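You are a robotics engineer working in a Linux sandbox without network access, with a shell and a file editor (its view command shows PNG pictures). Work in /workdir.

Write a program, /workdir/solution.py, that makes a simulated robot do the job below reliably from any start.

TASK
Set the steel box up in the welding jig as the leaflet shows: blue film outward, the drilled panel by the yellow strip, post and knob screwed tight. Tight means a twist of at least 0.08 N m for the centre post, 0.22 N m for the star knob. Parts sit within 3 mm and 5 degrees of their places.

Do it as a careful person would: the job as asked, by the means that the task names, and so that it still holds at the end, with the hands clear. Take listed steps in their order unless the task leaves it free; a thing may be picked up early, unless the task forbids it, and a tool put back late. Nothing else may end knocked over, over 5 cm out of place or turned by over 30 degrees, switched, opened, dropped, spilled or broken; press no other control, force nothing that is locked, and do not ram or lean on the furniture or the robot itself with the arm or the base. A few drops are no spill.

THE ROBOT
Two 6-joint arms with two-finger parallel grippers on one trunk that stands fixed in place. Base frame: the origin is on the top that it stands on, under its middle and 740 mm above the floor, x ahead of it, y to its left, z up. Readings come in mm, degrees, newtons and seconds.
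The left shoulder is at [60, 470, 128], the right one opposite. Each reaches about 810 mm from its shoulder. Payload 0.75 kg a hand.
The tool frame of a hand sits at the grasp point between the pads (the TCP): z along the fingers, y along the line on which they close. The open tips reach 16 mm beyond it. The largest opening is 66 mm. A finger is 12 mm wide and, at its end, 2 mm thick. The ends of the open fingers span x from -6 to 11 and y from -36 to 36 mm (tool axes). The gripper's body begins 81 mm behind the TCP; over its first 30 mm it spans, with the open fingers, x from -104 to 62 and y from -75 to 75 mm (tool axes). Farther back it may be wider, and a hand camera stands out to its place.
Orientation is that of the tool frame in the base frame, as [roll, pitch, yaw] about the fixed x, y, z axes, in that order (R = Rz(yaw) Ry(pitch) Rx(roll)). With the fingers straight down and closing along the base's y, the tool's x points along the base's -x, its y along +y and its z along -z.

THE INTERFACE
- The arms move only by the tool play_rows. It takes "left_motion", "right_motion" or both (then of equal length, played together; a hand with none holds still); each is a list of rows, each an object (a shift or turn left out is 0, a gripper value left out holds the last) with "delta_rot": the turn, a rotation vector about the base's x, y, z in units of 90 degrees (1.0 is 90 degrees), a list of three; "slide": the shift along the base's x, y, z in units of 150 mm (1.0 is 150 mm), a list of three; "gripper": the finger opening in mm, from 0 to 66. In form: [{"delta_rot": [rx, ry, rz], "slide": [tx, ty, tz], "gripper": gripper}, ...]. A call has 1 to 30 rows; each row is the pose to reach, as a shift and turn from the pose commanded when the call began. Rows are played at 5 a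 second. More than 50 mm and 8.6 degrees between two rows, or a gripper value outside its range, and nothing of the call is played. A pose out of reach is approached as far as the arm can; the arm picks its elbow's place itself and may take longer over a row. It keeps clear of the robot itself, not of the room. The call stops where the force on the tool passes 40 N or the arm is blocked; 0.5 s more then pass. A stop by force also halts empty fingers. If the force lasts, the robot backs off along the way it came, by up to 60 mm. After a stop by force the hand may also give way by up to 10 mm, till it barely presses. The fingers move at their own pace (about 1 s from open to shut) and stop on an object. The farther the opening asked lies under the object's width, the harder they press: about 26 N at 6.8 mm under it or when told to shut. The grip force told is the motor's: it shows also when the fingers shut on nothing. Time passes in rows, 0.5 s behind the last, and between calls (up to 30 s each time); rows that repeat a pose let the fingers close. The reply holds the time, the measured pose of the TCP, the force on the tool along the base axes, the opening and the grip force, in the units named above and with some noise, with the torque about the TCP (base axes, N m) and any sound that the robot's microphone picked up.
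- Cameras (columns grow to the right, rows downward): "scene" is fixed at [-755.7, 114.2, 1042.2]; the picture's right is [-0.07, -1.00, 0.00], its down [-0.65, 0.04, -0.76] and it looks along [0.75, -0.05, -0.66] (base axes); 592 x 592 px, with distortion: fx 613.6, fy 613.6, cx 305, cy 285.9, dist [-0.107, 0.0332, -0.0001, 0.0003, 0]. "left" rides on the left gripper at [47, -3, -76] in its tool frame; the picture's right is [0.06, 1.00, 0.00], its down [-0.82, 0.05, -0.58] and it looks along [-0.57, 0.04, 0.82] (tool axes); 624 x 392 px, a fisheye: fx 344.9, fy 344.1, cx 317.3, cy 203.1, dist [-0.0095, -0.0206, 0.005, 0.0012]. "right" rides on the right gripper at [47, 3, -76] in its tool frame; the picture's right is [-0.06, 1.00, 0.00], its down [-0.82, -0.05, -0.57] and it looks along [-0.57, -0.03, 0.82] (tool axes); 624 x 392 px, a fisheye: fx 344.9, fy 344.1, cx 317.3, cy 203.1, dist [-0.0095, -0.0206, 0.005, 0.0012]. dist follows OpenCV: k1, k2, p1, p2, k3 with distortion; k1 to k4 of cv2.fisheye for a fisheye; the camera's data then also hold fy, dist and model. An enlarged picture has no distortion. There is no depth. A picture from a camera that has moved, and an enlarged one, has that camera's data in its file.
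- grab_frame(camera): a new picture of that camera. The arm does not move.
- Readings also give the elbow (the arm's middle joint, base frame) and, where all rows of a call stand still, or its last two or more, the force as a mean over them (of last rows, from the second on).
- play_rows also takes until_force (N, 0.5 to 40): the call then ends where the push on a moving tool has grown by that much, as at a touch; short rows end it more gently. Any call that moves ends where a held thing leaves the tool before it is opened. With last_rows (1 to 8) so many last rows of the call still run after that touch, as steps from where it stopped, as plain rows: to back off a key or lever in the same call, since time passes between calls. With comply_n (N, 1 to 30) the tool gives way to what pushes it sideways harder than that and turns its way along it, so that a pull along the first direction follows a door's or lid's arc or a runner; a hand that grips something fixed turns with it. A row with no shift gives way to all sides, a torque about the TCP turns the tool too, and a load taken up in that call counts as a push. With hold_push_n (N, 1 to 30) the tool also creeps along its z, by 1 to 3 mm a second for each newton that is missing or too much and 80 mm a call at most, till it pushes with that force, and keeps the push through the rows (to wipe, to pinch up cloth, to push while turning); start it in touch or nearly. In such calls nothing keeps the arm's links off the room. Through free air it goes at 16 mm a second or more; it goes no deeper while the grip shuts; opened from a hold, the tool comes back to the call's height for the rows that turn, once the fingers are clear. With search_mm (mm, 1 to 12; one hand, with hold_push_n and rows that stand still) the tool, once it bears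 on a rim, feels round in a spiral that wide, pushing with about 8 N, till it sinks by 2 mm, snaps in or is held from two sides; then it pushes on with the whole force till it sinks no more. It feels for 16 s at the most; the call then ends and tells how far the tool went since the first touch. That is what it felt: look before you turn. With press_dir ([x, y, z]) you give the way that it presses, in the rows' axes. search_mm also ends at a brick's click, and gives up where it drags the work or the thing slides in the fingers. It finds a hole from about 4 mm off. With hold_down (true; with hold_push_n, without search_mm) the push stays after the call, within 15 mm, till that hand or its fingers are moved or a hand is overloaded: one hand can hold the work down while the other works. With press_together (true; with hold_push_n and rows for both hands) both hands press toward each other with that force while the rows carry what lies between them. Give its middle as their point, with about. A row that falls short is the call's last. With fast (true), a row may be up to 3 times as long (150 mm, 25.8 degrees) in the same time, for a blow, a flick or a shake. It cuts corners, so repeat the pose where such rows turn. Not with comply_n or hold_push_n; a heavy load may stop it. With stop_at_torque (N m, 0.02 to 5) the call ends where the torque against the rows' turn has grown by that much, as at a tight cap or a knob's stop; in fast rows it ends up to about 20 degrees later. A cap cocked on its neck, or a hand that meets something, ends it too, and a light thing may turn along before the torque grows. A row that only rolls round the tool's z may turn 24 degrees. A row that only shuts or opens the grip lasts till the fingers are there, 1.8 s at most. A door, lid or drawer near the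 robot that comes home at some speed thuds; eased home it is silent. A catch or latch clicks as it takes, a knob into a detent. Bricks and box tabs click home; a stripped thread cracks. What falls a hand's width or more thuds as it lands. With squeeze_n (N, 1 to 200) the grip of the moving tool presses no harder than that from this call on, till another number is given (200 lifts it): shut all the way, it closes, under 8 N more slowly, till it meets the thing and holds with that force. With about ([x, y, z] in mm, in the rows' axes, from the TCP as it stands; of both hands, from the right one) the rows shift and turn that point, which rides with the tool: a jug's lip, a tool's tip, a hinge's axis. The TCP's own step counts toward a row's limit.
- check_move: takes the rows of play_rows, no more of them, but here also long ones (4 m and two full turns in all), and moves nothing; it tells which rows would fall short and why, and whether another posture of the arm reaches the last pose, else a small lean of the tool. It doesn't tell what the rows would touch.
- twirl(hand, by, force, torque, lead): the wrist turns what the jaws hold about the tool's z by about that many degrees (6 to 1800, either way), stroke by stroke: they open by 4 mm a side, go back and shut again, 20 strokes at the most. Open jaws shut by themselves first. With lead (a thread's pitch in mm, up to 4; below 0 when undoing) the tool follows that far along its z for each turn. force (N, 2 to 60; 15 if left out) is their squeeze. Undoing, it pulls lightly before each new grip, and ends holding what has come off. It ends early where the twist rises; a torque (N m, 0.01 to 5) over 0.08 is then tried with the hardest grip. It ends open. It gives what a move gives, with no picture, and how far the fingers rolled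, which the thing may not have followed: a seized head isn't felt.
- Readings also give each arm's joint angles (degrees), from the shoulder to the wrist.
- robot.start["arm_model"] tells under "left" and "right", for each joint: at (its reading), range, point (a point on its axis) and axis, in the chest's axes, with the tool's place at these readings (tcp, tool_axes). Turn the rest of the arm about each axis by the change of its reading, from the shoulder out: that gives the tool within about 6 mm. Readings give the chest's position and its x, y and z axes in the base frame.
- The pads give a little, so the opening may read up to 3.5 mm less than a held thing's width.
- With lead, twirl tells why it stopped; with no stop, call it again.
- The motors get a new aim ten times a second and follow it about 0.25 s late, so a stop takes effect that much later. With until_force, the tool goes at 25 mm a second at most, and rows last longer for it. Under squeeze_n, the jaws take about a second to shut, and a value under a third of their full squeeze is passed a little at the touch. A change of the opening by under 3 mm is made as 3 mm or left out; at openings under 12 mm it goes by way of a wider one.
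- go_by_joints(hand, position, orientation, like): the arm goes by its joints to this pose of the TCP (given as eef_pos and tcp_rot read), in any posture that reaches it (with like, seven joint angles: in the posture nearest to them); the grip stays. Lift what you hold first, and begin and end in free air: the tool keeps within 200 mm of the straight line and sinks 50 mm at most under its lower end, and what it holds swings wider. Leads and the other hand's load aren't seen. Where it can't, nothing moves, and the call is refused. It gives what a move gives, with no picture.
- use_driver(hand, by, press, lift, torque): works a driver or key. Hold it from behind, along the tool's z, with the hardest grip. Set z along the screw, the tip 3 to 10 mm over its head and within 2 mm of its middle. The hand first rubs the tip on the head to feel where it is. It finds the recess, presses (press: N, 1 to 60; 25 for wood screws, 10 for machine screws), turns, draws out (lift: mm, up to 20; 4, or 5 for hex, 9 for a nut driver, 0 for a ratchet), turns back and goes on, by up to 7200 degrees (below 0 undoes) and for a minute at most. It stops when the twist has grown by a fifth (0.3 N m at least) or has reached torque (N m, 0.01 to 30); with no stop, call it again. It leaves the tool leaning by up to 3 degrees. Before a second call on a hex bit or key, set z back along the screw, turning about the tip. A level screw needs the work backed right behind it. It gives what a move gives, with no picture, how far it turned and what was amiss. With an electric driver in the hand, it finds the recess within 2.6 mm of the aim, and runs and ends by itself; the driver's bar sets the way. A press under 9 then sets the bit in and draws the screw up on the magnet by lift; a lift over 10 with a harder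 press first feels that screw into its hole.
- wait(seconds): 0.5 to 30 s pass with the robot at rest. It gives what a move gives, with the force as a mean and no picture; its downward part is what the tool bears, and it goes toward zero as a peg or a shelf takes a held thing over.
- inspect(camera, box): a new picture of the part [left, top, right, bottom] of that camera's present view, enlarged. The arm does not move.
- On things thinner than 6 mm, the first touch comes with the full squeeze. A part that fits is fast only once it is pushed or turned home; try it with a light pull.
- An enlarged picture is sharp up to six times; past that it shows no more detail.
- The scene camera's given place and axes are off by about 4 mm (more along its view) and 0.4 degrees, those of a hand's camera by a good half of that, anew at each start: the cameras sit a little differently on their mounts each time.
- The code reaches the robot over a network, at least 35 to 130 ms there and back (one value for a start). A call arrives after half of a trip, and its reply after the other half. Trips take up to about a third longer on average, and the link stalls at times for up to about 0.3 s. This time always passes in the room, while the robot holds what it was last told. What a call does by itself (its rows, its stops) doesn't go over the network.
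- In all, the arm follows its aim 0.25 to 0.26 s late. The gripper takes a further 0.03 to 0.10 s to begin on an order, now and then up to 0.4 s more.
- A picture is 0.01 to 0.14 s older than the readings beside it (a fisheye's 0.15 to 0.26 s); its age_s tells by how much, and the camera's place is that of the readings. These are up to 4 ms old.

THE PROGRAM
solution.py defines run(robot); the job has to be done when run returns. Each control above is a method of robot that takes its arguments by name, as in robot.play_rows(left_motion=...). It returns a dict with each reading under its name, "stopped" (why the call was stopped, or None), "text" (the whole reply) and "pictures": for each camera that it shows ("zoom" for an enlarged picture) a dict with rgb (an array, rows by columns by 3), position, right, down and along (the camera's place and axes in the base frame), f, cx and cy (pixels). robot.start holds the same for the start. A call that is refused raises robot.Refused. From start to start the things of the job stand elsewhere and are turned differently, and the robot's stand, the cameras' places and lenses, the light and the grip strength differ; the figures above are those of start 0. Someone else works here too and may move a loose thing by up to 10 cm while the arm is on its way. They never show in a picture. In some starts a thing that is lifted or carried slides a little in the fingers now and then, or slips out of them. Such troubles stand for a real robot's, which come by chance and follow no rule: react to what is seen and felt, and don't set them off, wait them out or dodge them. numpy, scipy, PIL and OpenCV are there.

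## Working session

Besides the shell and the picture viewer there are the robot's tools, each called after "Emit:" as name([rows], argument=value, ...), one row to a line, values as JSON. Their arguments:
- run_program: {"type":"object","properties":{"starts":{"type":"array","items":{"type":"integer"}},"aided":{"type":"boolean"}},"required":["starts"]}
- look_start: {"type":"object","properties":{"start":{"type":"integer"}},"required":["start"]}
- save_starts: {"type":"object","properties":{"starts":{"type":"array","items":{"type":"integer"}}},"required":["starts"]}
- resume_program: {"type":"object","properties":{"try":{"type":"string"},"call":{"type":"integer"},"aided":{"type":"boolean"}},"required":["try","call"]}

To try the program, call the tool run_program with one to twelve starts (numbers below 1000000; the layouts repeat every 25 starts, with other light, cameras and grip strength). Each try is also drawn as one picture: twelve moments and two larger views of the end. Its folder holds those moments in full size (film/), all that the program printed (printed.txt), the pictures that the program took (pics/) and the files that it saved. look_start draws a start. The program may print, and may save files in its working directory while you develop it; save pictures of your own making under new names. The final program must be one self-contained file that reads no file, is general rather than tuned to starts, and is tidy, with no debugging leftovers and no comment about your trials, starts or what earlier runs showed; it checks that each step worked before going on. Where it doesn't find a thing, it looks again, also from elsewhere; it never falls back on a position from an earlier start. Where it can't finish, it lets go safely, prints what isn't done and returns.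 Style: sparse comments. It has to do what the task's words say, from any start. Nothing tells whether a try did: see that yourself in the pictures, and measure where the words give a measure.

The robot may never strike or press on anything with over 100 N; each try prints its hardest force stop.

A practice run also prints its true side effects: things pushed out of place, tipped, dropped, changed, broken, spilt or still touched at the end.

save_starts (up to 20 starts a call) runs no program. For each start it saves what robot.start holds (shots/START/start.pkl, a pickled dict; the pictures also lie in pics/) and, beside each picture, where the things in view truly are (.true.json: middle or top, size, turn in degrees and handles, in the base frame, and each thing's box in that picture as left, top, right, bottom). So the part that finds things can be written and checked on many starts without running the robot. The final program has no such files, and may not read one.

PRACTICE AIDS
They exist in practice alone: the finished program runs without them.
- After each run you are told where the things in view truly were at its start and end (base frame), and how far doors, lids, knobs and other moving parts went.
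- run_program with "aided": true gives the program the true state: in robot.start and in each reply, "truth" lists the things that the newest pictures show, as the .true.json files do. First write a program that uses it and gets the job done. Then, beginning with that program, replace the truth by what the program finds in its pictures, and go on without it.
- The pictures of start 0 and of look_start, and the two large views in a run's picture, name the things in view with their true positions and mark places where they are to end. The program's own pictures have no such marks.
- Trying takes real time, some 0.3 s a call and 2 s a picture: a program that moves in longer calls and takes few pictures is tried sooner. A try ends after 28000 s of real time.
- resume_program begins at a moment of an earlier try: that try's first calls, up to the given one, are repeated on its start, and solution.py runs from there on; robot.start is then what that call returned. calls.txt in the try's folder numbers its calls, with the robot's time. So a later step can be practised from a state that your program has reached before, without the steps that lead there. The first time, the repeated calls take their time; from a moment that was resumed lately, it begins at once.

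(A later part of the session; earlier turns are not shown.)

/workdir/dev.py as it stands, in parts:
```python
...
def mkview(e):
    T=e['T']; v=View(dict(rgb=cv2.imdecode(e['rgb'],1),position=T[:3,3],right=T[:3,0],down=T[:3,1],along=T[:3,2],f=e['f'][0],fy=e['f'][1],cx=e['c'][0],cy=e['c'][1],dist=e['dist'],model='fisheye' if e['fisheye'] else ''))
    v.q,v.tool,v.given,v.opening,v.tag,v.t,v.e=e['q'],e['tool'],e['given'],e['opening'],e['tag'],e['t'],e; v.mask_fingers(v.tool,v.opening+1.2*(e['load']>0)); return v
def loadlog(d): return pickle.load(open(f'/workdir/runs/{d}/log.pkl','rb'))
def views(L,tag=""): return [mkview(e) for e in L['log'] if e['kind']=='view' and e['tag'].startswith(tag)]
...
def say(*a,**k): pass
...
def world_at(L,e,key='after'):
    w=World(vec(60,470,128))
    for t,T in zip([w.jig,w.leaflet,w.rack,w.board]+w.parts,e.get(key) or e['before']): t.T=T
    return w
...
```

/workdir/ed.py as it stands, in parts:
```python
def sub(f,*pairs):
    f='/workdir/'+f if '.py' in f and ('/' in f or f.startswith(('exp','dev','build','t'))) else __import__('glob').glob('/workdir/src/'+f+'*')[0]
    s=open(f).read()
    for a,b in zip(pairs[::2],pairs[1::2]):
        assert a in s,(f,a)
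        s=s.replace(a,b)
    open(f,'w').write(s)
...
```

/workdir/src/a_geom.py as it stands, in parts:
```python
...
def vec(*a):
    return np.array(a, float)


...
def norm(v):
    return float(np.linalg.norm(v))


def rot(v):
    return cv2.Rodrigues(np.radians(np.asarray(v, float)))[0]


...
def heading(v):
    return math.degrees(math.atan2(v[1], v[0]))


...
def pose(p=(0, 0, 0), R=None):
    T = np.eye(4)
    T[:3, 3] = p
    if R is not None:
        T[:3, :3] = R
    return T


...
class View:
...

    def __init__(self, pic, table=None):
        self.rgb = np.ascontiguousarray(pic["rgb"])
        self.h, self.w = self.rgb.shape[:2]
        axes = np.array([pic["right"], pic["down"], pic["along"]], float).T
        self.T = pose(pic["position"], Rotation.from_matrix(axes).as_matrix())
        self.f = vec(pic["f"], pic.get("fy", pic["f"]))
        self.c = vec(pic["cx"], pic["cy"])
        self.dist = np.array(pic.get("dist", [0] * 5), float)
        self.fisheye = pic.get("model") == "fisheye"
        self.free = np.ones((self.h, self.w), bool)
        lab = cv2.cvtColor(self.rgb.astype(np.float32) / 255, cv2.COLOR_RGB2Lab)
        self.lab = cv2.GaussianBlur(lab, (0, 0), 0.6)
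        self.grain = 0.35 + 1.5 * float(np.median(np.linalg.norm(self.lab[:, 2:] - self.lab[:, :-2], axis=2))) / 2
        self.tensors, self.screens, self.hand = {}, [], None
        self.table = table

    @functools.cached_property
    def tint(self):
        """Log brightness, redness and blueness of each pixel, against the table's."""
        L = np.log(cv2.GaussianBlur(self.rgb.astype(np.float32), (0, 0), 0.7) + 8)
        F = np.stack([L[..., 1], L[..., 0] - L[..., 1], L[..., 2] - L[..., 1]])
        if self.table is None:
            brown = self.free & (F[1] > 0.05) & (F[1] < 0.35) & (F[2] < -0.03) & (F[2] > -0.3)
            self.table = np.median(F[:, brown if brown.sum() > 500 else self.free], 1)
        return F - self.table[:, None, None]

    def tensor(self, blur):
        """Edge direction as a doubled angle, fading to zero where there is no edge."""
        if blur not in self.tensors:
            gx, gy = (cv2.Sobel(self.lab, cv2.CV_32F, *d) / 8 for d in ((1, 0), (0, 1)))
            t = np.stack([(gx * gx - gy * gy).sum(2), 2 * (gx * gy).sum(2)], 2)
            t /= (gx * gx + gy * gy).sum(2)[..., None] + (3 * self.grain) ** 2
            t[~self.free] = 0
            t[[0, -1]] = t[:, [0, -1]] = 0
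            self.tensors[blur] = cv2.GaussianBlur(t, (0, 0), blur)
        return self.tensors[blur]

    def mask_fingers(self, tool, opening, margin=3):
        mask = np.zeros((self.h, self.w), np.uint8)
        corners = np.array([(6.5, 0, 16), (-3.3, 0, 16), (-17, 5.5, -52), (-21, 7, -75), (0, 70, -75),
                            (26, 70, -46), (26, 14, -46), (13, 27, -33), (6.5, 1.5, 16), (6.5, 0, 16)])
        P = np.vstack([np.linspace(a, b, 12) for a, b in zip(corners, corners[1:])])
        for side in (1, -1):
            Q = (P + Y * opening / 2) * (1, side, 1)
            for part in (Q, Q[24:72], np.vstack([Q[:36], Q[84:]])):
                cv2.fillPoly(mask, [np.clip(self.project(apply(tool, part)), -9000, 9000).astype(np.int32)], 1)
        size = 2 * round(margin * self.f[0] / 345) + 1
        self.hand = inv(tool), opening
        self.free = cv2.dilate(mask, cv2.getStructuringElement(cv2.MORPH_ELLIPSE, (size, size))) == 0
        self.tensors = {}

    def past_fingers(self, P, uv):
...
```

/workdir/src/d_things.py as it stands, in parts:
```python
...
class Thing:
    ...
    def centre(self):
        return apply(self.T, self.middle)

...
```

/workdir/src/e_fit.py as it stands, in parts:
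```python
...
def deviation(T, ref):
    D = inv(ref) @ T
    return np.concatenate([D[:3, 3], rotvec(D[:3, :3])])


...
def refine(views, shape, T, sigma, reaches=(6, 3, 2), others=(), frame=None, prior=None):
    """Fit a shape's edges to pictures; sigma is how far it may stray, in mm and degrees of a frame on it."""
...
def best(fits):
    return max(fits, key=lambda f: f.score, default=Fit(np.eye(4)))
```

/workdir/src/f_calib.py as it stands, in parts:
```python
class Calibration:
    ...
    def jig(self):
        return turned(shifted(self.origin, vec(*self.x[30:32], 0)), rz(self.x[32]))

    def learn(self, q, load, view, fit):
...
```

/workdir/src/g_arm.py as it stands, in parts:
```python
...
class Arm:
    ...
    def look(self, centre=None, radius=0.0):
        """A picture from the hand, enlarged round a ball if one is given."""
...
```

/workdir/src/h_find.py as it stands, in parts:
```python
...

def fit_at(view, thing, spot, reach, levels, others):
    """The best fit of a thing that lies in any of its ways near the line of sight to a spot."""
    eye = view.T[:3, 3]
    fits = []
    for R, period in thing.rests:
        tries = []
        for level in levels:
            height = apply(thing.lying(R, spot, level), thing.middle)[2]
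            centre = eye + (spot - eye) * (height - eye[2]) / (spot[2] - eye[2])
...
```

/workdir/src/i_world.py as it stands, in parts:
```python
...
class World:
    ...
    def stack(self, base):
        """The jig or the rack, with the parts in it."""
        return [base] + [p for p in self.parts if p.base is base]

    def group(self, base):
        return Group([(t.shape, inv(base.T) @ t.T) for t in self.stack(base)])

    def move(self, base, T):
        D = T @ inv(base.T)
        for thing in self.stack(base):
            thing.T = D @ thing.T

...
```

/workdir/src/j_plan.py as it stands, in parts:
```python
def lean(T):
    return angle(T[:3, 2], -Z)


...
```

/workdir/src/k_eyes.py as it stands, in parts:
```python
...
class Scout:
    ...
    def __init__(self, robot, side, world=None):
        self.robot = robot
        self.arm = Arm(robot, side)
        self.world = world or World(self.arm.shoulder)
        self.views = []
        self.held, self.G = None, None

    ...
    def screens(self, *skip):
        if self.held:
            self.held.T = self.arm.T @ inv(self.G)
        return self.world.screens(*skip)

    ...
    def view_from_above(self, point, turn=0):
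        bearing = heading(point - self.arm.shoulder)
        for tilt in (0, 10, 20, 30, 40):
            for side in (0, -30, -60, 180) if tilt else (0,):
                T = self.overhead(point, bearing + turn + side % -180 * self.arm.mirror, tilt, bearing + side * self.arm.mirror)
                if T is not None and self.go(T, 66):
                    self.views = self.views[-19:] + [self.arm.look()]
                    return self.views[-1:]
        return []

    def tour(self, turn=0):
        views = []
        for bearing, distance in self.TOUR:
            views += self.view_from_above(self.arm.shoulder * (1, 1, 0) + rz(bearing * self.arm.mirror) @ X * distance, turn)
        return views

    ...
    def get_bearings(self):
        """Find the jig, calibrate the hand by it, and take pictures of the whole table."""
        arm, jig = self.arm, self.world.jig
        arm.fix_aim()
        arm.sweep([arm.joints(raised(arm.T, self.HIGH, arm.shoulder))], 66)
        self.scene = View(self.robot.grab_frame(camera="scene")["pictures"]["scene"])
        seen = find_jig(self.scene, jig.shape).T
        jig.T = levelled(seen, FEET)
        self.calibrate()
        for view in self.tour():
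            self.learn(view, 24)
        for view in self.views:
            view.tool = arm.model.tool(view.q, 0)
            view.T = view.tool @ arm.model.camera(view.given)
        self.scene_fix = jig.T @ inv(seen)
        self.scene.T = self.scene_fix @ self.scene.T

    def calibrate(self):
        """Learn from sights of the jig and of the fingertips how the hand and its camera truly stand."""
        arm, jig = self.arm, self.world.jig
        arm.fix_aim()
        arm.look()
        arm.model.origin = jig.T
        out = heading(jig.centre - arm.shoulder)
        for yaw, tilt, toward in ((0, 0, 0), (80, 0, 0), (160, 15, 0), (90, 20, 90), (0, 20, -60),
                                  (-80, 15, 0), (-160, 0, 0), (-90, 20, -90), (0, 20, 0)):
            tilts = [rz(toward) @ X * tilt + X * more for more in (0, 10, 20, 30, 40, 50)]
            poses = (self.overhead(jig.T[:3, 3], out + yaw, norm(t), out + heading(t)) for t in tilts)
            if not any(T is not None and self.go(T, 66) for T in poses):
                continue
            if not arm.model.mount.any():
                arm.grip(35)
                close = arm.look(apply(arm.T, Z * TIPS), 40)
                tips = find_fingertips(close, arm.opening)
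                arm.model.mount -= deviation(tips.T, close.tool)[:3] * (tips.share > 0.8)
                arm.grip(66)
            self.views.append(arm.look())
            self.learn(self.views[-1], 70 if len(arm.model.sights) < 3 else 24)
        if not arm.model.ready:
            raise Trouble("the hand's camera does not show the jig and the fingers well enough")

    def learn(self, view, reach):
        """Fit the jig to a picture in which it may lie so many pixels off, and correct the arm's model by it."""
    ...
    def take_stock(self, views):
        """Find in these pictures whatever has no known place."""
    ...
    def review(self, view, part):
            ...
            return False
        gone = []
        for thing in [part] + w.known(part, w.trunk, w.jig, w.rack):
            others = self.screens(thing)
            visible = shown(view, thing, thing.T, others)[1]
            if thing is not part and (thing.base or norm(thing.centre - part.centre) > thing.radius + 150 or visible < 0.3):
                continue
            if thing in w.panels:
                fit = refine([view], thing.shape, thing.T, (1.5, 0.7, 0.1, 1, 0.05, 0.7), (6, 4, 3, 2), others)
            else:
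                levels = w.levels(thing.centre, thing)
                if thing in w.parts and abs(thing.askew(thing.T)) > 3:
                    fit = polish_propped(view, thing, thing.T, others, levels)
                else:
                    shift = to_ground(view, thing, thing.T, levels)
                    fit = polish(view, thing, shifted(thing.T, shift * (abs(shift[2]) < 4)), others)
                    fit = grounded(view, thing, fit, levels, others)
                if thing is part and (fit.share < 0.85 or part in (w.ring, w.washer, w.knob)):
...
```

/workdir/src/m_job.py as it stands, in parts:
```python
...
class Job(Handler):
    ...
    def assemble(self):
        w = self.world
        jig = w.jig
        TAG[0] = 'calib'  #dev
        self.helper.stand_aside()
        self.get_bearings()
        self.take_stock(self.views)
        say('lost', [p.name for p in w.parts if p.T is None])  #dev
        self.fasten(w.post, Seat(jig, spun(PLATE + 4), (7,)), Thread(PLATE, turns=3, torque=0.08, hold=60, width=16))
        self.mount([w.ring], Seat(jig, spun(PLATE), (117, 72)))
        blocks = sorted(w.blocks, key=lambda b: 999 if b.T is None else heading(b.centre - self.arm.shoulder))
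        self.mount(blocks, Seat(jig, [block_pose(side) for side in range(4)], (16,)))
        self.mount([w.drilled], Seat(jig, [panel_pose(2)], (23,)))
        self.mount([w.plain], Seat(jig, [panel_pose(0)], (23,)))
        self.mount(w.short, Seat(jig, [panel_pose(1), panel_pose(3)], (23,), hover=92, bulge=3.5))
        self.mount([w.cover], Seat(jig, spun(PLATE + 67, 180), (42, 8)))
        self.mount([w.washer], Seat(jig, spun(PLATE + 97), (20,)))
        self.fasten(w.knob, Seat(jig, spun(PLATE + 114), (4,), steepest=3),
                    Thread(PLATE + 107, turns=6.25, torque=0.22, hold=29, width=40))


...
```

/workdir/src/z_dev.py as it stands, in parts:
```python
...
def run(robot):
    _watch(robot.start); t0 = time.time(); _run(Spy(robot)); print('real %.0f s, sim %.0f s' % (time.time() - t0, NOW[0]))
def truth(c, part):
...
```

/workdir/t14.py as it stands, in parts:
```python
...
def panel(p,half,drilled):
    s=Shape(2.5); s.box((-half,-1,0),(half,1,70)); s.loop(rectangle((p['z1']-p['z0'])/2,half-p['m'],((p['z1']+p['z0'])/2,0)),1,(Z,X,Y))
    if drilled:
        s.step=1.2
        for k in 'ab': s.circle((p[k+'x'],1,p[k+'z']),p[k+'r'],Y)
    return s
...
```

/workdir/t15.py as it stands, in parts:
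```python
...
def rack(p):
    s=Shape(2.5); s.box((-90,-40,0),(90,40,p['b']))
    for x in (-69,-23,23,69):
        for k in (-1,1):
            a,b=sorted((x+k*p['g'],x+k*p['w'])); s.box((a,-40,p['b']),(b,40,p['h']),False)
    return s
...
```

View /tmp/b.png

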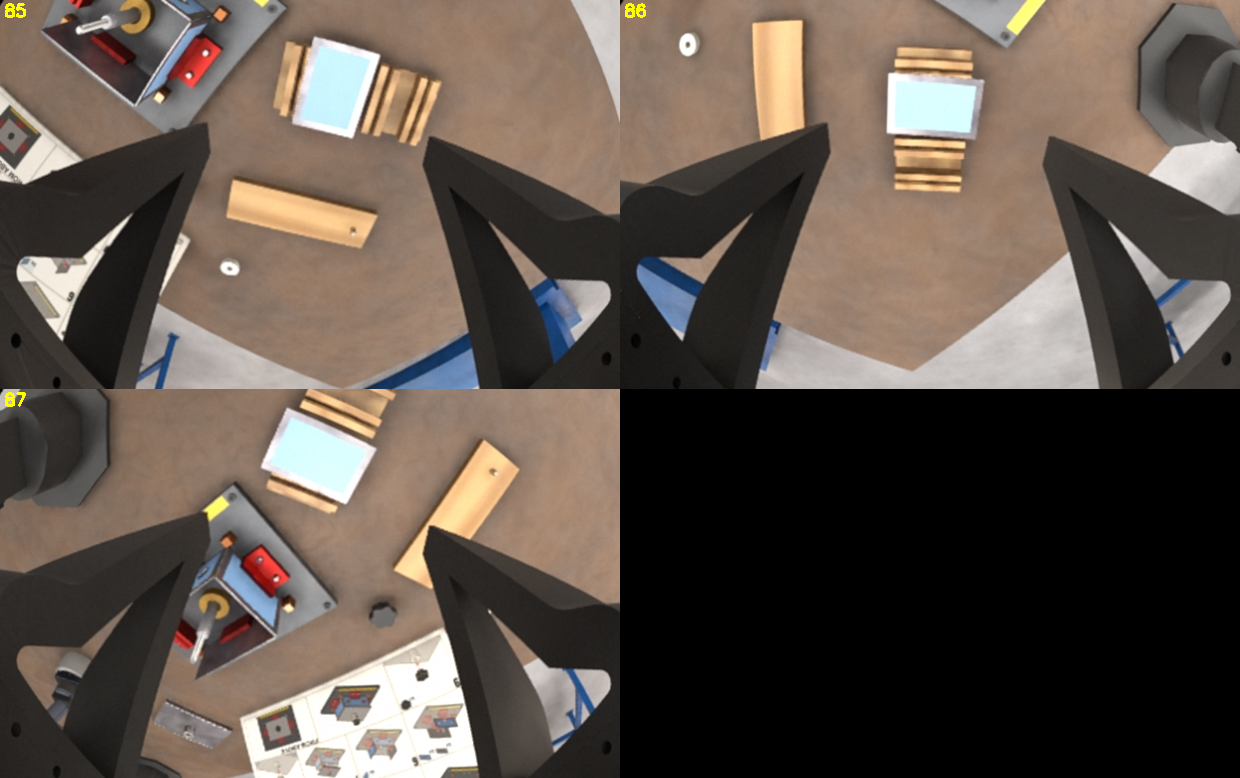

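View /tmp/a.png

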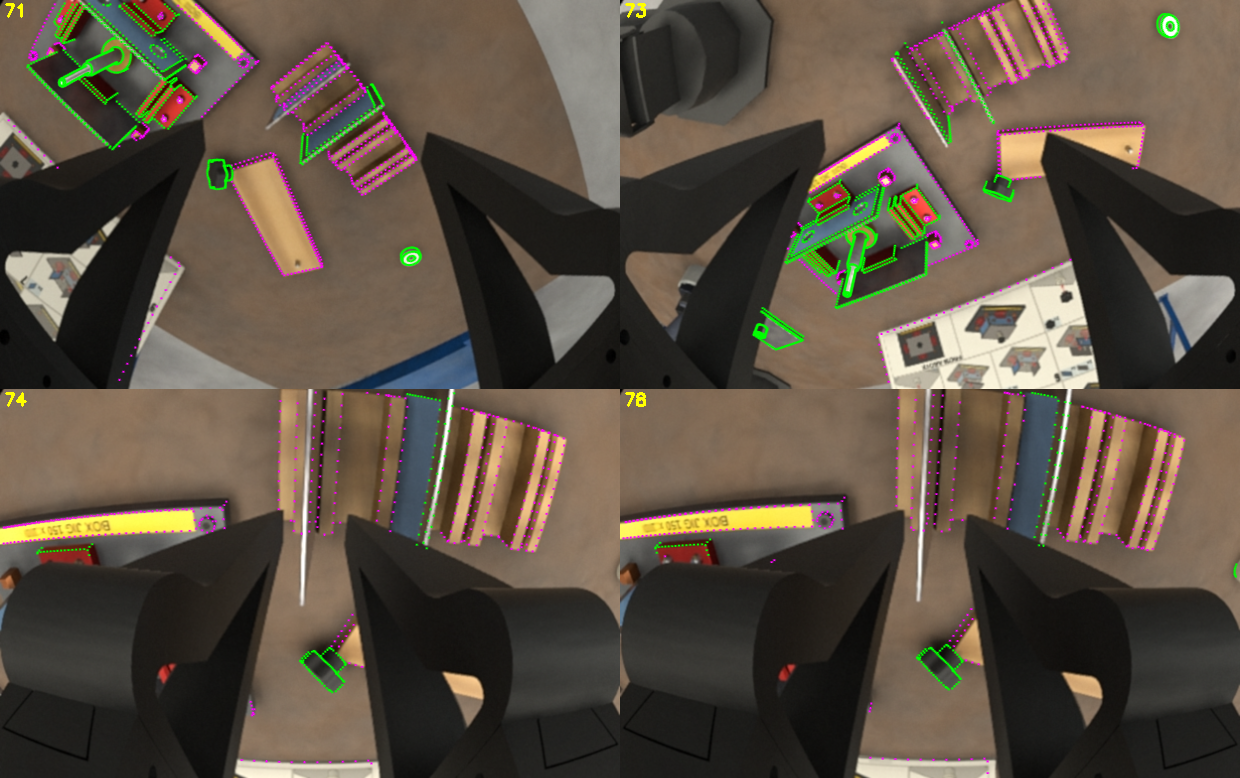

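```bash
cd /workdir; python3 - <<'E'
from ed import *
sub('a_geom','''    def tensor(self, blur):
        """Edge direction as a doubled angle, fading to zero where there is no edge."""
        if blur not in self.tensors:
            gx, gy = (cv2.Sobel(self.lab, cv2.CV_32F, *d) / 8 for d in ((1, 0), (0, 1)))
            t = np.stack([(gx * gx - gy * gy).sum(2), 2 * (gx * gy).sum(2)], 2)
            t /= (gx * gx + gy * gy).sum(2)[..., None] + (3 * self.grain) ** 2
            t[~self.free] = 0
            t[[0, -1]] = t[:, [0, -1]] = 0
            self.tensors[blur] = cv2.GaussianBlur(t, (0, 0), blur)
        return self.tensors[blur]
''','''    @functools.lru_cache(5)
    def tensor(self, blur):
        """Edge direction as a doubled angle, fading to zero where there is no edge."""
        gx, gy = (cv2.Sobel(self.lab, cv2.CV_32F, *d) / 8 for d in ((1, 0), (0, 1)))
        t = np.stack([(gx * gx - gy * gy).sum(2), 2 * (gx * gy).sum(2)], 2)
        t /= (gx * gx + gy * gy).sum(2)[..., None] + (3 * self.grain) ** 2
        t[~self.free] = 0
        t[[0, -1]] = t[:, [0, -1]] = 0
        return cv2.GaussianBlur(t, (0, 0), blur)
''')
sub('a_geom','''self.tensors, self.screens, self.hand = {}, [], None
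        self.table = table
''','''self.screens, self.hand = [], None
''')
sub('a_geom','''        self.tensors = {}
''','')
sub('a_geom','def __init__(self, pic, table=None):','def __init__(self, pic):')
sub('a_geom','''        if self.table is None:
            brown = self.free & (F[1] > 0.05) & (F[1] < 0.35) & (F[2] < -0.03) & (F[2] > -0.3)
            self.table = np.median(F[:, brown if brown.sum() > 500 else self.free], 1)
        return F - self.table[:, None, None]
''','''        brown = self.free & (F[1] > 0.05) & (F[1] < 0.35) & (F[2] < -0.03) & (F[2] > -0.3)
        return F - np.median(F[:, brown if brown.sum() > 500 else self.free], 1)[:, None, None]
''')
sub('k_eyes','''        self.views = []
''','')
sub('k_eyes','''                    self.views = self.views[-19:] + [self.arm.look()]
                    return self.views[-1:]
''','''                    return [self.arm.look()]
''')
sub('k_eyes','''"""Find the jig, calibrate the hand by it, and take pictures of the whole table."""''','''"""Find the jig, calibrate the hand by it, and look for everything else on the table."""''')
sub('k_eyes','''        self.calibrate()
        for view in self.tour():
            self.learn(view, 24)
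        for view in self.views:
''','''        views = self.calibrate()
        for view in self.tour():
            self.learn(view, 24)
            views.append(view)
        for view in views:
''')
sub('k_eyes','''        self.scene.T = self.scene_fix @ self.scene.T
''','''        self.scene.T = self.scene_fix @ self.scene.T
        self.take_stock(views)
''')
sub('k_eyes','''        out = heading(jig.centre - arm.shoulder)
        for yaw, tilt''','''        out, views = heading(jig.centre - arm.shoulder), []
        for yaw, tilt''')
sub('k_eyes','''            self.views.append(arm.look())
            self.learn(self.views[-1], 70''','''            views.append(arm.look())
            self.learn(views[-1], 70''')
sub('k_eyes','''the fingers well enough")
''','''the fingers well enough")
        return views
''')
sub('m_job','''        self.take_stock(self.views)
''','')
sub('k_eyes','''                fit = refine([view], thing.shape, thing.T, (1.5, 0.7, 0.1, 1, 0.05, 0.7), (6, 4, 3, 2), others)
''','''                fit = polish_standing(view, thing, others)
''')
sub('h_find','''def fit_at(view,''','''def polish_standing(view, panel, others):
    """Fit a panel in a slot, where it may have come to lean."""
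    def leaning(turn):
        return refine([view], panel.shape, panel.T @ pose(R=rot(X * turn)), (1.5, 0.7, 0.1, 1, 0.05, 0.7), (6, 4, 3, 2), others)

    fit = leaning(0)
    other = best(leaning(turn) for turn in (-2, 2, -4, 4, -6, 6) if fit.share < 0.85)
    return other if other.share > fit.share + 0.1 else fit


def fit_at(view,''')
sub('z_dev',"print('real %.0f s, sim %.0f s' % (time.time() - t0, NOW[0]))","import resource; print('real %.0f s, sim %.0f s, cpu %.0f s, peak %.0f MB' % (time.time() - t0, NOW[0], time.process_time(), resource.getrusage(0).ru_maxrss / 1e3))")
E
grep -n "table" src/a_geom.py src/e_fit.py src/h_find.py dev.py | grep -v '"""' | head; python3 build.py && python3 lint.py && python3 build.py dev; cat dev.py | head -80; grep -n -A22 "^def make_panel\|^def make_rack" src/d_parts.py
```

```text
undefined names set()
unknown attributes {'grab_frame', 'inspect', 'play_rows', '_replace', 'go_by_joints', 'Refused', 'check_move', 'wait'}
unused {'wrap'}
import glob,json,pickle,sys,os
from PIL import Image
for _f in sorted(glob.glob('/workdir/src/[a-y]_*.py')): exec(compile(open(_f).read(),_f,'exec'))
np.set_printoptions(precision=2,suppress=True,linewidth=200)
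def loadpic(f):
    d=json.load(open(f.replace('.png','.json'))); d['rgb']=np.array(Image.open(f).convert('RGB')); return d
def save(f,im): Image.fromarray(im).save(f)
def draw(view,items,scale=1,others=()):
    im=cv2.resize(view.rgb,None,fx=scale,fy=scale,interpolation=cv2.INTER_CUBIC)
    cs,_=cv2.findContours((~view.free).astype(np.uint8),cv2.RETR_LIST,cv2.CHAIN_APPROX_SIMPLE)
    cv2.drawContours(im,[(c*scale).astype(np.int32) for c in cs],-1,(0,120,255),1)
    for it in items:
        sh,T=it[:2]; col=it[2] if len(it)>2 else (0,255,0)
        _,uv,n=outline(view,sh,T,others)
        for u in uv:
            x,y=np.round((u+0.5)*scale-0.5).astype(int); im[max(y,0):y+1+(scale>1),max(x,0):x+1+(scale>1)]=col
    return im
def grid(ims,cols,f):
    h=max(i.shape[0] for i in ims);w=max(i.shape[1] for i in ims); rows=(len(ims)+cols-1)//cols
    W=np.zeros((h*rows,w*cols,3),np.uint8)
    for k,i in enumerate(ims): W[h*(k//cols):h*(k//cols)+i.shape[0],w*(k%cols):w*(k%cols)+i.shape[1]]=i
    save(f,W)
def bundle(build,p,obs,free,iters=4,reach=2.5,sigma=(20,20,20,5,5,5),damp=2.0):
    p=dict(p)
    for it in range(iters):
        sh=build(p); alt=[build({**p,k:p[k]+1e-3}) for k in free]
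        H=np.eye(len(free))*damp; g=np.zeros(len(free)); shares=[]
        for o in obs:
            v,T=o[:2]; oth=o[2] if len(o)>2 else ()
            f=refine([v],sh,T,sigma,(3,2),oth); T=o[1]=f.T; shares.append(f.share)
            P,uv,n=outline(v,sh,T,oth)
            if len(P)<10: continue
            off,st=edge_offsets(v,uv,n,reach)
            w=np.clip((st-v.grain)/(3*v.grain),0,1)*np.maximum(1-(off/(reach*1.1))**2,0)**2; k=w.argmax(1); i=np.arange(len(P)); w=w[i,k]; off=off[i,k]
            sl=np.stack([((v.project(apply(T,P+0.05*e))-uv)*n).sum(1)/0.05 for e in np.eye(3)],1); Jp=np.hstack([sl,np.cross(P,sl)*np.pi/180])
            cols=[]
            for a in alt:
                P2,uv2,_=outline(v,a,T,oth)
                if len(P2)!=len(P) or np.abs(P2-P).max()>0.05:
                    j=((P[:,None]-P2[None])**2).sum(2).argmin(1); ok=np.abs(P2[j]-P).max(1)<0.05
                    cols.append(((uv2[j]-uv)*n).sum(1)/1e-3*ok)
                else: cols.append(((uv2-uv)*n).sum(1)/1e-3)
            Jk=np.stack(cols,1); A=Jp.T@(Jp*w[:,None])+np.diag(1/np.square(sigma)); B=Jp.T@(Jk*w[:,None]); Ai=np.linalg.inv(A)
            H+=Jk.T@(Jk*w[:,None])-B.T@Ai@B; g+=Jk.T@(w*off)-B.T@Ai@(Jp.T@(w*off))
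        d=np.linalg.solve(H,g)
        for k,x in zip(free,d): p[k]+=x
        print(it,round(np.mean(shares),3),{k:round(float(p[k]),2) for k in free})
    return p
def qof(r,side='left'):
    j=r[side+'_joint angles']; g=-1 if side=='left' else 1
    return vec(g*j[0],j[1]+CRANK,j[3]-CRANK,g*j[4],j[5],g*j[6])
def mkview(e):
    T=e['T']; v=View(dict(rgb=cv2.imdecode(e['rgb'],1),position=T[:3,3],right=T[:3,0],down=T[:3,1],along=T[:3,2],f=e['f'][0],fy=e['f'][1],cx=e['c'][0],cy=e['c'][1],dist=e['dist'],model='fisheye' if e['fisheye'] else ''))
    v.q,v.tool,v.given,v.opening,v.tag,v.t,v.e=e['q'],e['tool'],e['given'],e['opening'],e['tag'],e['t'],e; v.mask_fingers(v.tool,v.opening+1.2*(e['load']>0)); return v
def loadlog(d): return pickle.load(open(f'/workdir/runs/{d}/log.pkl','rb'))
def views(L,tag=""): return [mkview(e) for e in L['log'] if e['kind']=='view' and e['tag'].startswith(tag)]
def recal(L,vs):
    m=Calibration(vec(60,470,128)); m.x=L['x']; m.mount=L['mount']
    for v in vs:
        v.tool=m.tool(v.q,v.e['load']); v.T=v.tool@m.camera(v.given); v.mask_fingers(v.tool,v.opening)
    return vs
def over(view,items,size=400,others=(),box=None):
    x0,y0,w,h=box or (0,0,view.w,view.h); k=size/w
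    im=cv2.resize(np.ascontiguousarray(view.rgb[y0:y0+h,x0:x0+w]),None,fx=k,fy=k,interpolation=cv2.INTER_AREA if k<1 else cv2.INTER_CUBIC)
    for it in items:
        _,uv,n=outline(view,it[0],it[1],others)
        for u in uv: cv2.circle(im,tuple(int(a) for a in ((u-(x0,y0)+.5)*k-.5)*8),5,it[2] if len(it)>2 else (0,255,0),-1,cv2.LINE_AA,3)
    return im

def recal(L,vs):
    if 'newx' not in L:
        m=Calibration(vec(60,470,128)); m.mount=L['mount']; m.origin=shifted(L['jig'],Z*(FEET-L['jig'][2,3])); m.x=L['x'].copy(); m.x[30:]=0
        if L['jig'][2,3]<1:
            jig=make_jig()
            for v in views(L,'calib')[3:]+views(L,'survey'):
                f=refine([v],jig,L['jig'],LOOSE,(8,6,4,3,2))
                if f.share>.68 and f.count>150: m.learn(v.q,0,v,f)
        L['newx']=m
    m=L['newx']
    for v in vs:
105:def make_panel(half, drilled=False):
106-    """The blue film faces +y."""
107-    s = Shape(2.5)
108-    s.box((-half, -1, 0), (half, 1, 70))
109-    s.loop(rectangle(27.5, half - 7.7, (35, 0)), 1, (Z, X, Y))
110-    for x in (-45, 45) * drilled:
111-        for side in (-1, 1):
112-            s.circle((x, side, 35), 10, Y * side)
113-    return s
114-
115-
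116:def make_rack():
117-    s = Shape(3.0)
118-    s.box((-90, -40, 0), (90, 40, 10))
119-    for x in RACK_SLOTS:
120-        for rib in (x - 6.5, x + 6.5):
121-            s.box((rib - 4.3, -40, 10), (rib + 4.3, 40, 28), foot=False)
122-    return s
123-
124-
125-def make_board():
126-    s = Shape(3.0)
127-    s.box((-100, -32, 0), (100, 32, 12))
128-    return s
129-
130-
131-def make_leaflet():
132-    """A sheet that leans back on its stand; the print faces -y."""
133-    s = Shape(8.0)
134-    face = pose((0, -22, 132), rot(X * 60))
135-    s.loop(rectangle(210, 150) + (0, face[:3, 1] @ face[:3, 3]), face[:3, 2] @ face[:3, 3], face[:3, :3].T)
136-    s.slabs += [(face @ pose(-2 * Z), vec(210, 151, 2)), (pose((0, 70, 130)), vec(210, 26, 130))]
137-    s.boxes.append((vec(-210, -92, 0), vec(210, 96, 4)))
138-    return s
```

```bash
cd /workdir; sed -n '80,200p' dev.py; cat > t71.py <<'E'
from dev import *
import re
for d in sys.argv[1:]:
    d=d.replace('_','_start'); L=loadlog(d); es=[e for e in L['log'] if e['kind']=='view']
    seen=0
    for l in open(f'runs/{d}/say.txt'):
        m=re.match(r'\d+ v(\d+) review (\w+ panel)\((-?\d+),(-?\d+)',l)
        if not m: continue
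        seen+=1
        if seen>7: break
        e=es[int(m.group(1))]; v=mkview(e); w=world_at(L,e,'before')
        ps=[p for p in w.panels if p.T is not None and norm(p.centre[:2]-vec(int(m.group(3)),int(m.group(4))))<5]
        if not ps: continue
        p=ps[0]
        # follow the rack as the program does
        for q in w.panels:
            if q.T is not None and norm(q.centre-w.rack.centre)<90: q.base=w.rack
        f=refine([v],w.group(w.rack),w.rack.T,(5,5,1,.2,.2,3),(8,6,4,3,2),w.screens(*w.stack(w.rack))); w.move(w.rack,f.T)
        f=polish_standing(v,p,w.screens(p)); print(d,m.group(1),p.name,round(f.share,2),f.count,deviation(f.T,p.T))
E
python3 t71.py 041_83 041_76 041_77 041_78 041_80 041_82 041_84
```

```text
    for v in vs:
        v.tool=m.tool(v.q,v.e['load']); v.T=v.tool@m.camera(v.given); v.mask_fingers(v.tool,v.opening)
    return vs

def say(*a,**k): pass
def keep(*a,**k): pass
import types
def world_at(L,e,key='after'):
    w=World(vec(60,470,128))
    for t,T in zip([w.jig,w.leaflet,w.rack,w.board]+w.parts,e.get(key) or e['before']): t.T=T
    return w
def getview(L,n):
    e=[e for e in L['log'] if e['kind']=='view'][n]
    if e['tool'] is not None: return mkview(e)
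    T=e['T']; v=View(dict(rgb=cv2.imdecode(e['rgb'],1),position=T[:3,3],right=T[:3,0],down=T[:3,1],along=T[:3,2],f=e['f'][0],fy=e['f'][1],cx=e['c'][0],cy=e['c'][1],dist=e['dist'])); v.e=e; return v
def showviews(d,ns,size=624,cols=2,plain=False,box=None):
    L=loadlog(d); ims=[]
    for n in ns:
        v=getview(L,n); w=world_at(L,v.e); bx=box or (0,0,v.w,v.h); k=size/bx[2]
        im=over(v,[],size,box=bx)
        if not plain:
          for t in w.known(w.trunk):
            _,uv,_=outline(v,t.shape,t.T,w.screens(t))
            for u in uv[::2]: cv2.circle(im,tuple(int(a) for a in ((u-bx[:2]+.5)*k-.5)*8),4,(0,255,0) if isinstance(t,Part) else (255,0,255),-1,cv2.LINE_AA,3)
        cv2.putText(im,str(n),(4,16),0,.55,(255,255,0),2); ims.append(im)
    grid(ims,cols,'/tmp/a.png')
TAG=['']
def goodbad(v,shape,T,size,box,others=()):
    im=over(v,[],size,box=box); k=size/box[2]
    P,uv,n=outline(v,shape,T,others); off,st=edge_offsets(v,uv,n,2)
    near=max(1.1,0.3*v.f[0]/norm(T[:3,3]-v.T[:3,3]))
    ok=((np.abs(off)<near)&(st>v.grain*1.5)).any(1)
    for u,g in zip(uv,ok): cv2.circle(im,tuple(int(a) for a in ((u-box[:2]+.5)*k-.5)*8),12,(0,255,0) if g else (0,200,255),-1,cv2.LINE_AA,3)
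    return im
def heldview(d,n):
    L=loadlog(d); v=getview(L,n); w=world_at(L,v.e); return v,w,w.parts[v.e['held']]
041_start83 52 drilled panel 0.99 90 [-0.02  0.01 -0.   -0.02  0.    0.03]
041_start83 61 long panel 0.98 89 [ 0.15 -0.01  0.    0.02 -0.   -0.01]
041_start83 70 short panel 0.92 65 [ 0.24  0.01 -0.    0.    0.   -0.09]
041_start83 74 short panel 0.87 88 [-0.88 -0.48  0.03 -3.82 -0.   -0.06]
041_start83 78 short panel 0.89 90 [-0.76 -0.49  0.01 -3.7  -0.   -0.19]
041_start83 82 short panel 0.87 89 [-0.92 -0.39  0.02 -3.81 -0.01 -0.15]
041_start83 86 short panel 0.99 70 [-0.95 -0.19  0.01 -3.58 -0.01 -0.14]
041_start76 52 drilled panel 0.86 82 [ 0.38  0.03 -0.   -0.05  0.    0.12]
041_start76 61 long panel 0.91 86 [ 0.   -0.01 -0.    0.02  0.    0.02]
041_start76 70 short panel 0.93 68 [ 0.23  0.02 -0.   -0.03  0.    0.09]
041_start76 79 short panel 0.9 66 [ 0.08  0.   -0.    0.01  0.    0.05]
041_start77 54 drilled panel 0.94 87 [-0.07  0.03 -0.   -0.03 -0.    0.04]
041_start77 63 long panel 0.87 81 [-0.05 -0.   -0.    0.02 -0.   -0.02]
041_start77 72 short panel 0.95 69 [ 0.31  0.03 -0.   -0.04 -0.   -0.16]
041_start77 81 short panel 0.9 66 [ 0.11  0.   -0.    0.02 -0.   -0.16]
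041_start78 53 drilled panel 0.88 82 [ 0.   -0.   -0.01  0.02 -0.   -0.16]
041_start78 62 drilled panel 0.94 87 [ 0.8  -0.1  -0.01  0.3  -0.   -0.31]
041_start78 71 long panel 0.98 89 [ 0.11  0.02 -0.01 -0.02 -0.    0.18]
041_start78 80 short panel 0.95 69 [-0.    0.02 -0.01  0.01 -0.    0.04]
041_start78 96 short panel 0.97 71 [ 0.37 -0.02 -0.    0.    0.    0.04]
041_start80 52 drilled panel 0.99 92 [-0.24  0.01 -0.   -0.01 -0.    0.05]
041_start80 61 long panel 1.0 95 [-0.33 -0.01 -0.    0.02 -0.   -0.02]
041_start80 70 short panel 0.9 64 [ 0.15  0.02 -0.   -0.04 -0.   -0.04]
041_start80 79 short panel 0.96 70 [ 0.   -0.01 -0.    0.03 -0.   -0.06]
041_start82 49 drilled panel 0.84 76 [-0.15  0.03 -0.   -0.06 -0.    0.08]
041_start82 58 long panel 0.89 83 [-0.06 -0.01 -0.    0.03 -0.   -0.01]
041_start82 67 short panel 0.82 59 [ 0.11  0.03 -0.   -0.05 -0.   -0.08]
041_start82 76 short panel 0.85 60 [ 0.24 -0.02 -0.    0.05  0.   -0.14]
041_start84 65 drilled panel 0.92 86 [ 0.05  0.02 -0.   -0.03 -0.    0.1 ]
041_start84 74 long panel 0.89 85 [ 0.04 -0.   -0.    0.03 -0.    0.02]
041_start84 83 short panel 0.9 66 [ 0.13  0.02 -0.   -0.03 -0.   -0.01]
041_start84 92 short panel 0.85 62 [-0.13 -0.04  0.    0.1   0.   -0.1 ]
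```

```bash
cd /workdir; grep -n -B16 -A22 "not in place drilled" runs/041_start78/say.txt | cut -c1-170; echo; grep -B3 -A3 "no way to the place" runs/041_start77/say.txt runs/040_start24/say.txt runs/040_start49/say.txt| cut -c1-330
```

```text
265-539 v57 at gate 23 0 0 [-0.4 -0.3 0.1 -0.1 0.0 -0.1]
266-540 v57 creep 0.41 0.07 [0.7 -0.3 -1.0 -0.8 -0.9 -0.4]
267-541 v57 creep 1.42 2.69 [0.7 -0.4 -1.1 -0.1 -0.3 -0.4]
268-542 v57 creep 1.86 2.02 [0.0 -1.0 -1.8 -0.6 -0.5 -0.6]
269-544 v57 creep 3.45 6.00 [1.1 -0.4 -3.6 -0.8 -0.9 -0.7]
270-545 v57 creep 2.99 10.89 [0.8 -0.1 -3.4 -0.8 -1.0 -0.5]
271-   HELD drilled side panel [243.0 249.0 56.0] y-134 t2
272-545 v58 anchor 0.88 776 [-0.2 0.9 -0.3 -0.1 -0.2 0.1]
273-   HELD drilled side panel [243.0 249.0 56.0] y-134 t2
274-545 v59 afar 0.91 1514 [2.8 0.2 -3.0 0.0 0.2 -0.0]
275-545 v59 in hand drilled panel 0.88 298 [0.4 0.2 -0.3 0.5 -0.7 -0.8]
276-545 v59 landed 2.40 [-1.0 1.5 2.7 1.8 0.9 1.3]
277-   TRUTH drilled side panel [241.0 250.0 56.0] y-134 t0
278-551 v60 anchor 0.82 948 [-0.1 0.4 0.4 -0.1 -0.2 0.0]
279-551 v61 afar 0.89 1727 [2.7 0.7 -3.8 0.1 0.2 -0.1]
280-551 v61 check drilled panel 0.97 473 [-2.8 0.3 0.0 -0.1 -0.2 1.3] loose 0.97 476 [-3.2 0.1 -0.1 -0.1 -0.1 1.3]
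281:551 v61 TROUBLE not in place drilled panel
282-551 v61 plan drilled panel(237,249,56.5 t0 y46) cost 1.1 width 2 opening 18 lean 0  [-51.9 3.4 114.5 0.4 61.3 80.8]
283-551 v61 go 1
284-553 v62 review drilled panel(237,249,56.5 t0 y46) 0.94 87 [0.8 -0.1 -0.0 0.3 -0.0 -0.3]
285-557 v62 creep -0.70 -0.86 [1.7 -0.7 -0.1 0.3 0.2 -0.2]
286-558 v62 creep 0.77 0.41 [0.3 -1.2 -0.7 -0.7 -0.5 -0.3]
287-559 v62 at grip [-0.3 -0.0 -0.8 -0.5 -0.4 -0.3]
288-560 v62 gripped 1.40 [-0.7 0.5 -0.9 -0.4 -0.3 -0.3]
289-564 v62 lifted [1.0 -0.9 -0.3 -0.0 -0.1 -0.4] 1.40
290-564 v62 go 1
291-   HELD drilled side panel [243.0 250.0 100.0] y-134 t0
292-566 v63 anchor 0.86 910 [-0.3 0.8 0.0 -0.1 -0.2 0.0]
293-   HELD drilled side panel [243.0 250.0 100.0] y-134 t0
294-566 v64 afar 0.87 1694 [2.7 0.3 -3.3 0.1 0.3 -0.0]
295-566 v64 in hand drilled panel 0.96 391 [-0.8 -0.4 0.3 -0.1 0.1 0.1]
296-   HELD drilled side panel [243.0 251.0 82.0] y-135 t0
297-573 v65 anchor 0.87 838 [-1.0 1.0 -0.2 -0.1 -0.1 0.2]
298-   HELD drilled side panel [243.0 251.0 82.0] y-135 t0
299-573 v66 afar 0.89 1566 [3.4 0.1 -3.0 0.0 0.2 -0.2]
300-573 v66 in hand drilled panel 0.92 374 [0.1 0.2 0.2 -0.2 0.1 -0.2]
301-581 v66 at gate 23 0 0 [-0.4 -0.3 -0.6 -0.1 0.0 -0.0]
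302-582 v66 creep 0.73 0.88 [-0.6 0.7 -1.1 -0.8 -0.7 -0.2]
303-583 v66 creep 0.23 0.91 [-0.1 0.3 0.2 -0.2 -0.2 -0.4]

runs/041_start77/say.txt-820 v97 lifted [0.3 0.1 -2.7 0.3 0.2 -0.2] 28.50
runs/041_start77/say.txt-820 v97 go 1
runs/041_start77/say.txt-820 v97 CHECK left hand would fall short: row 14, 15, 16, 17, 18, 19, 20, 21, 22, 23, 24, 25, 26, 27, 28 (row 14: joint 6 at its end (1 is at the shoulder); short by 4.0 mm and 42.0 degrees; another posture of the arm reaches the last pose) [-46.9 -5.7 110.0 13.0 57.6 143.3] [-46.9 -2.9 116.0 14.9 49.2 1
runs/041_start77/say.txt:820 v97 TROUBLE there is no way to the place of the washer
runs/041_start77/say.txt-821 v97 recover 28.50 True
runs/041_start77/say.txt-   HELD thrust washer [706.0 468.0 36.0] y83 t0
runs/041_start77/say.txt-822 v98 in hand washer 0.84 76 [0.0 -0.4 -0.3 0.4 0.0 0.2]
--
runs/040_start24/say.txt-364 v33 gripped 55.40 [0.6 -0.0 -0.3 0.5 0.3 -0.5]
runs/040_start24/say.txt-366 v33 lifted [1.2 -1.0 0.5 -0.1 -0.3 0.1] 55.40
runs/040_start24/say.txt-366 v33 no way
runs/040_start24/say.txt:366 v33 TROUBLE there is no way to the place of the slotted block
runs/040_start24/say.txt-368 v33 recover 55.40 True
runs/040_start24/say.txt-   HELD slotted block [53.0 70.0 40.0] y-46 t0
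runs/040_start24/say.txt-369 v34 in hand slotted block 0.97 156 [-0.3 0.1 -0.1 1.0 -0.2 0.0]
--
runs/040_start49/say.txt-316 v29 gripped 55.40 [0.2 0.2 -0.8 0.3 -0.1 -0.8]
runs/040_start49/say.txt-317 v29 lifted [0.6 0.1 0.2 0.1 -0.2 -0.0] 55.40
runs/040_start49/say.txt-317 v29 no way
runs/040_start49/say.txt:317 v29 TROUBLE there is no way to the place of the slotted block
runs/040_start49/say.txt-319 v29 recover 55.40 True
runs/040_start49/say.txt-   HELD slotted block [54.0 68.0 40.0] y-45 t0
runs/040_start49/say.txt-320 v30 in hand slotted block 0.97 156 [-0.5 0.0 -0.3 0.5 -0.2 0.2]
```

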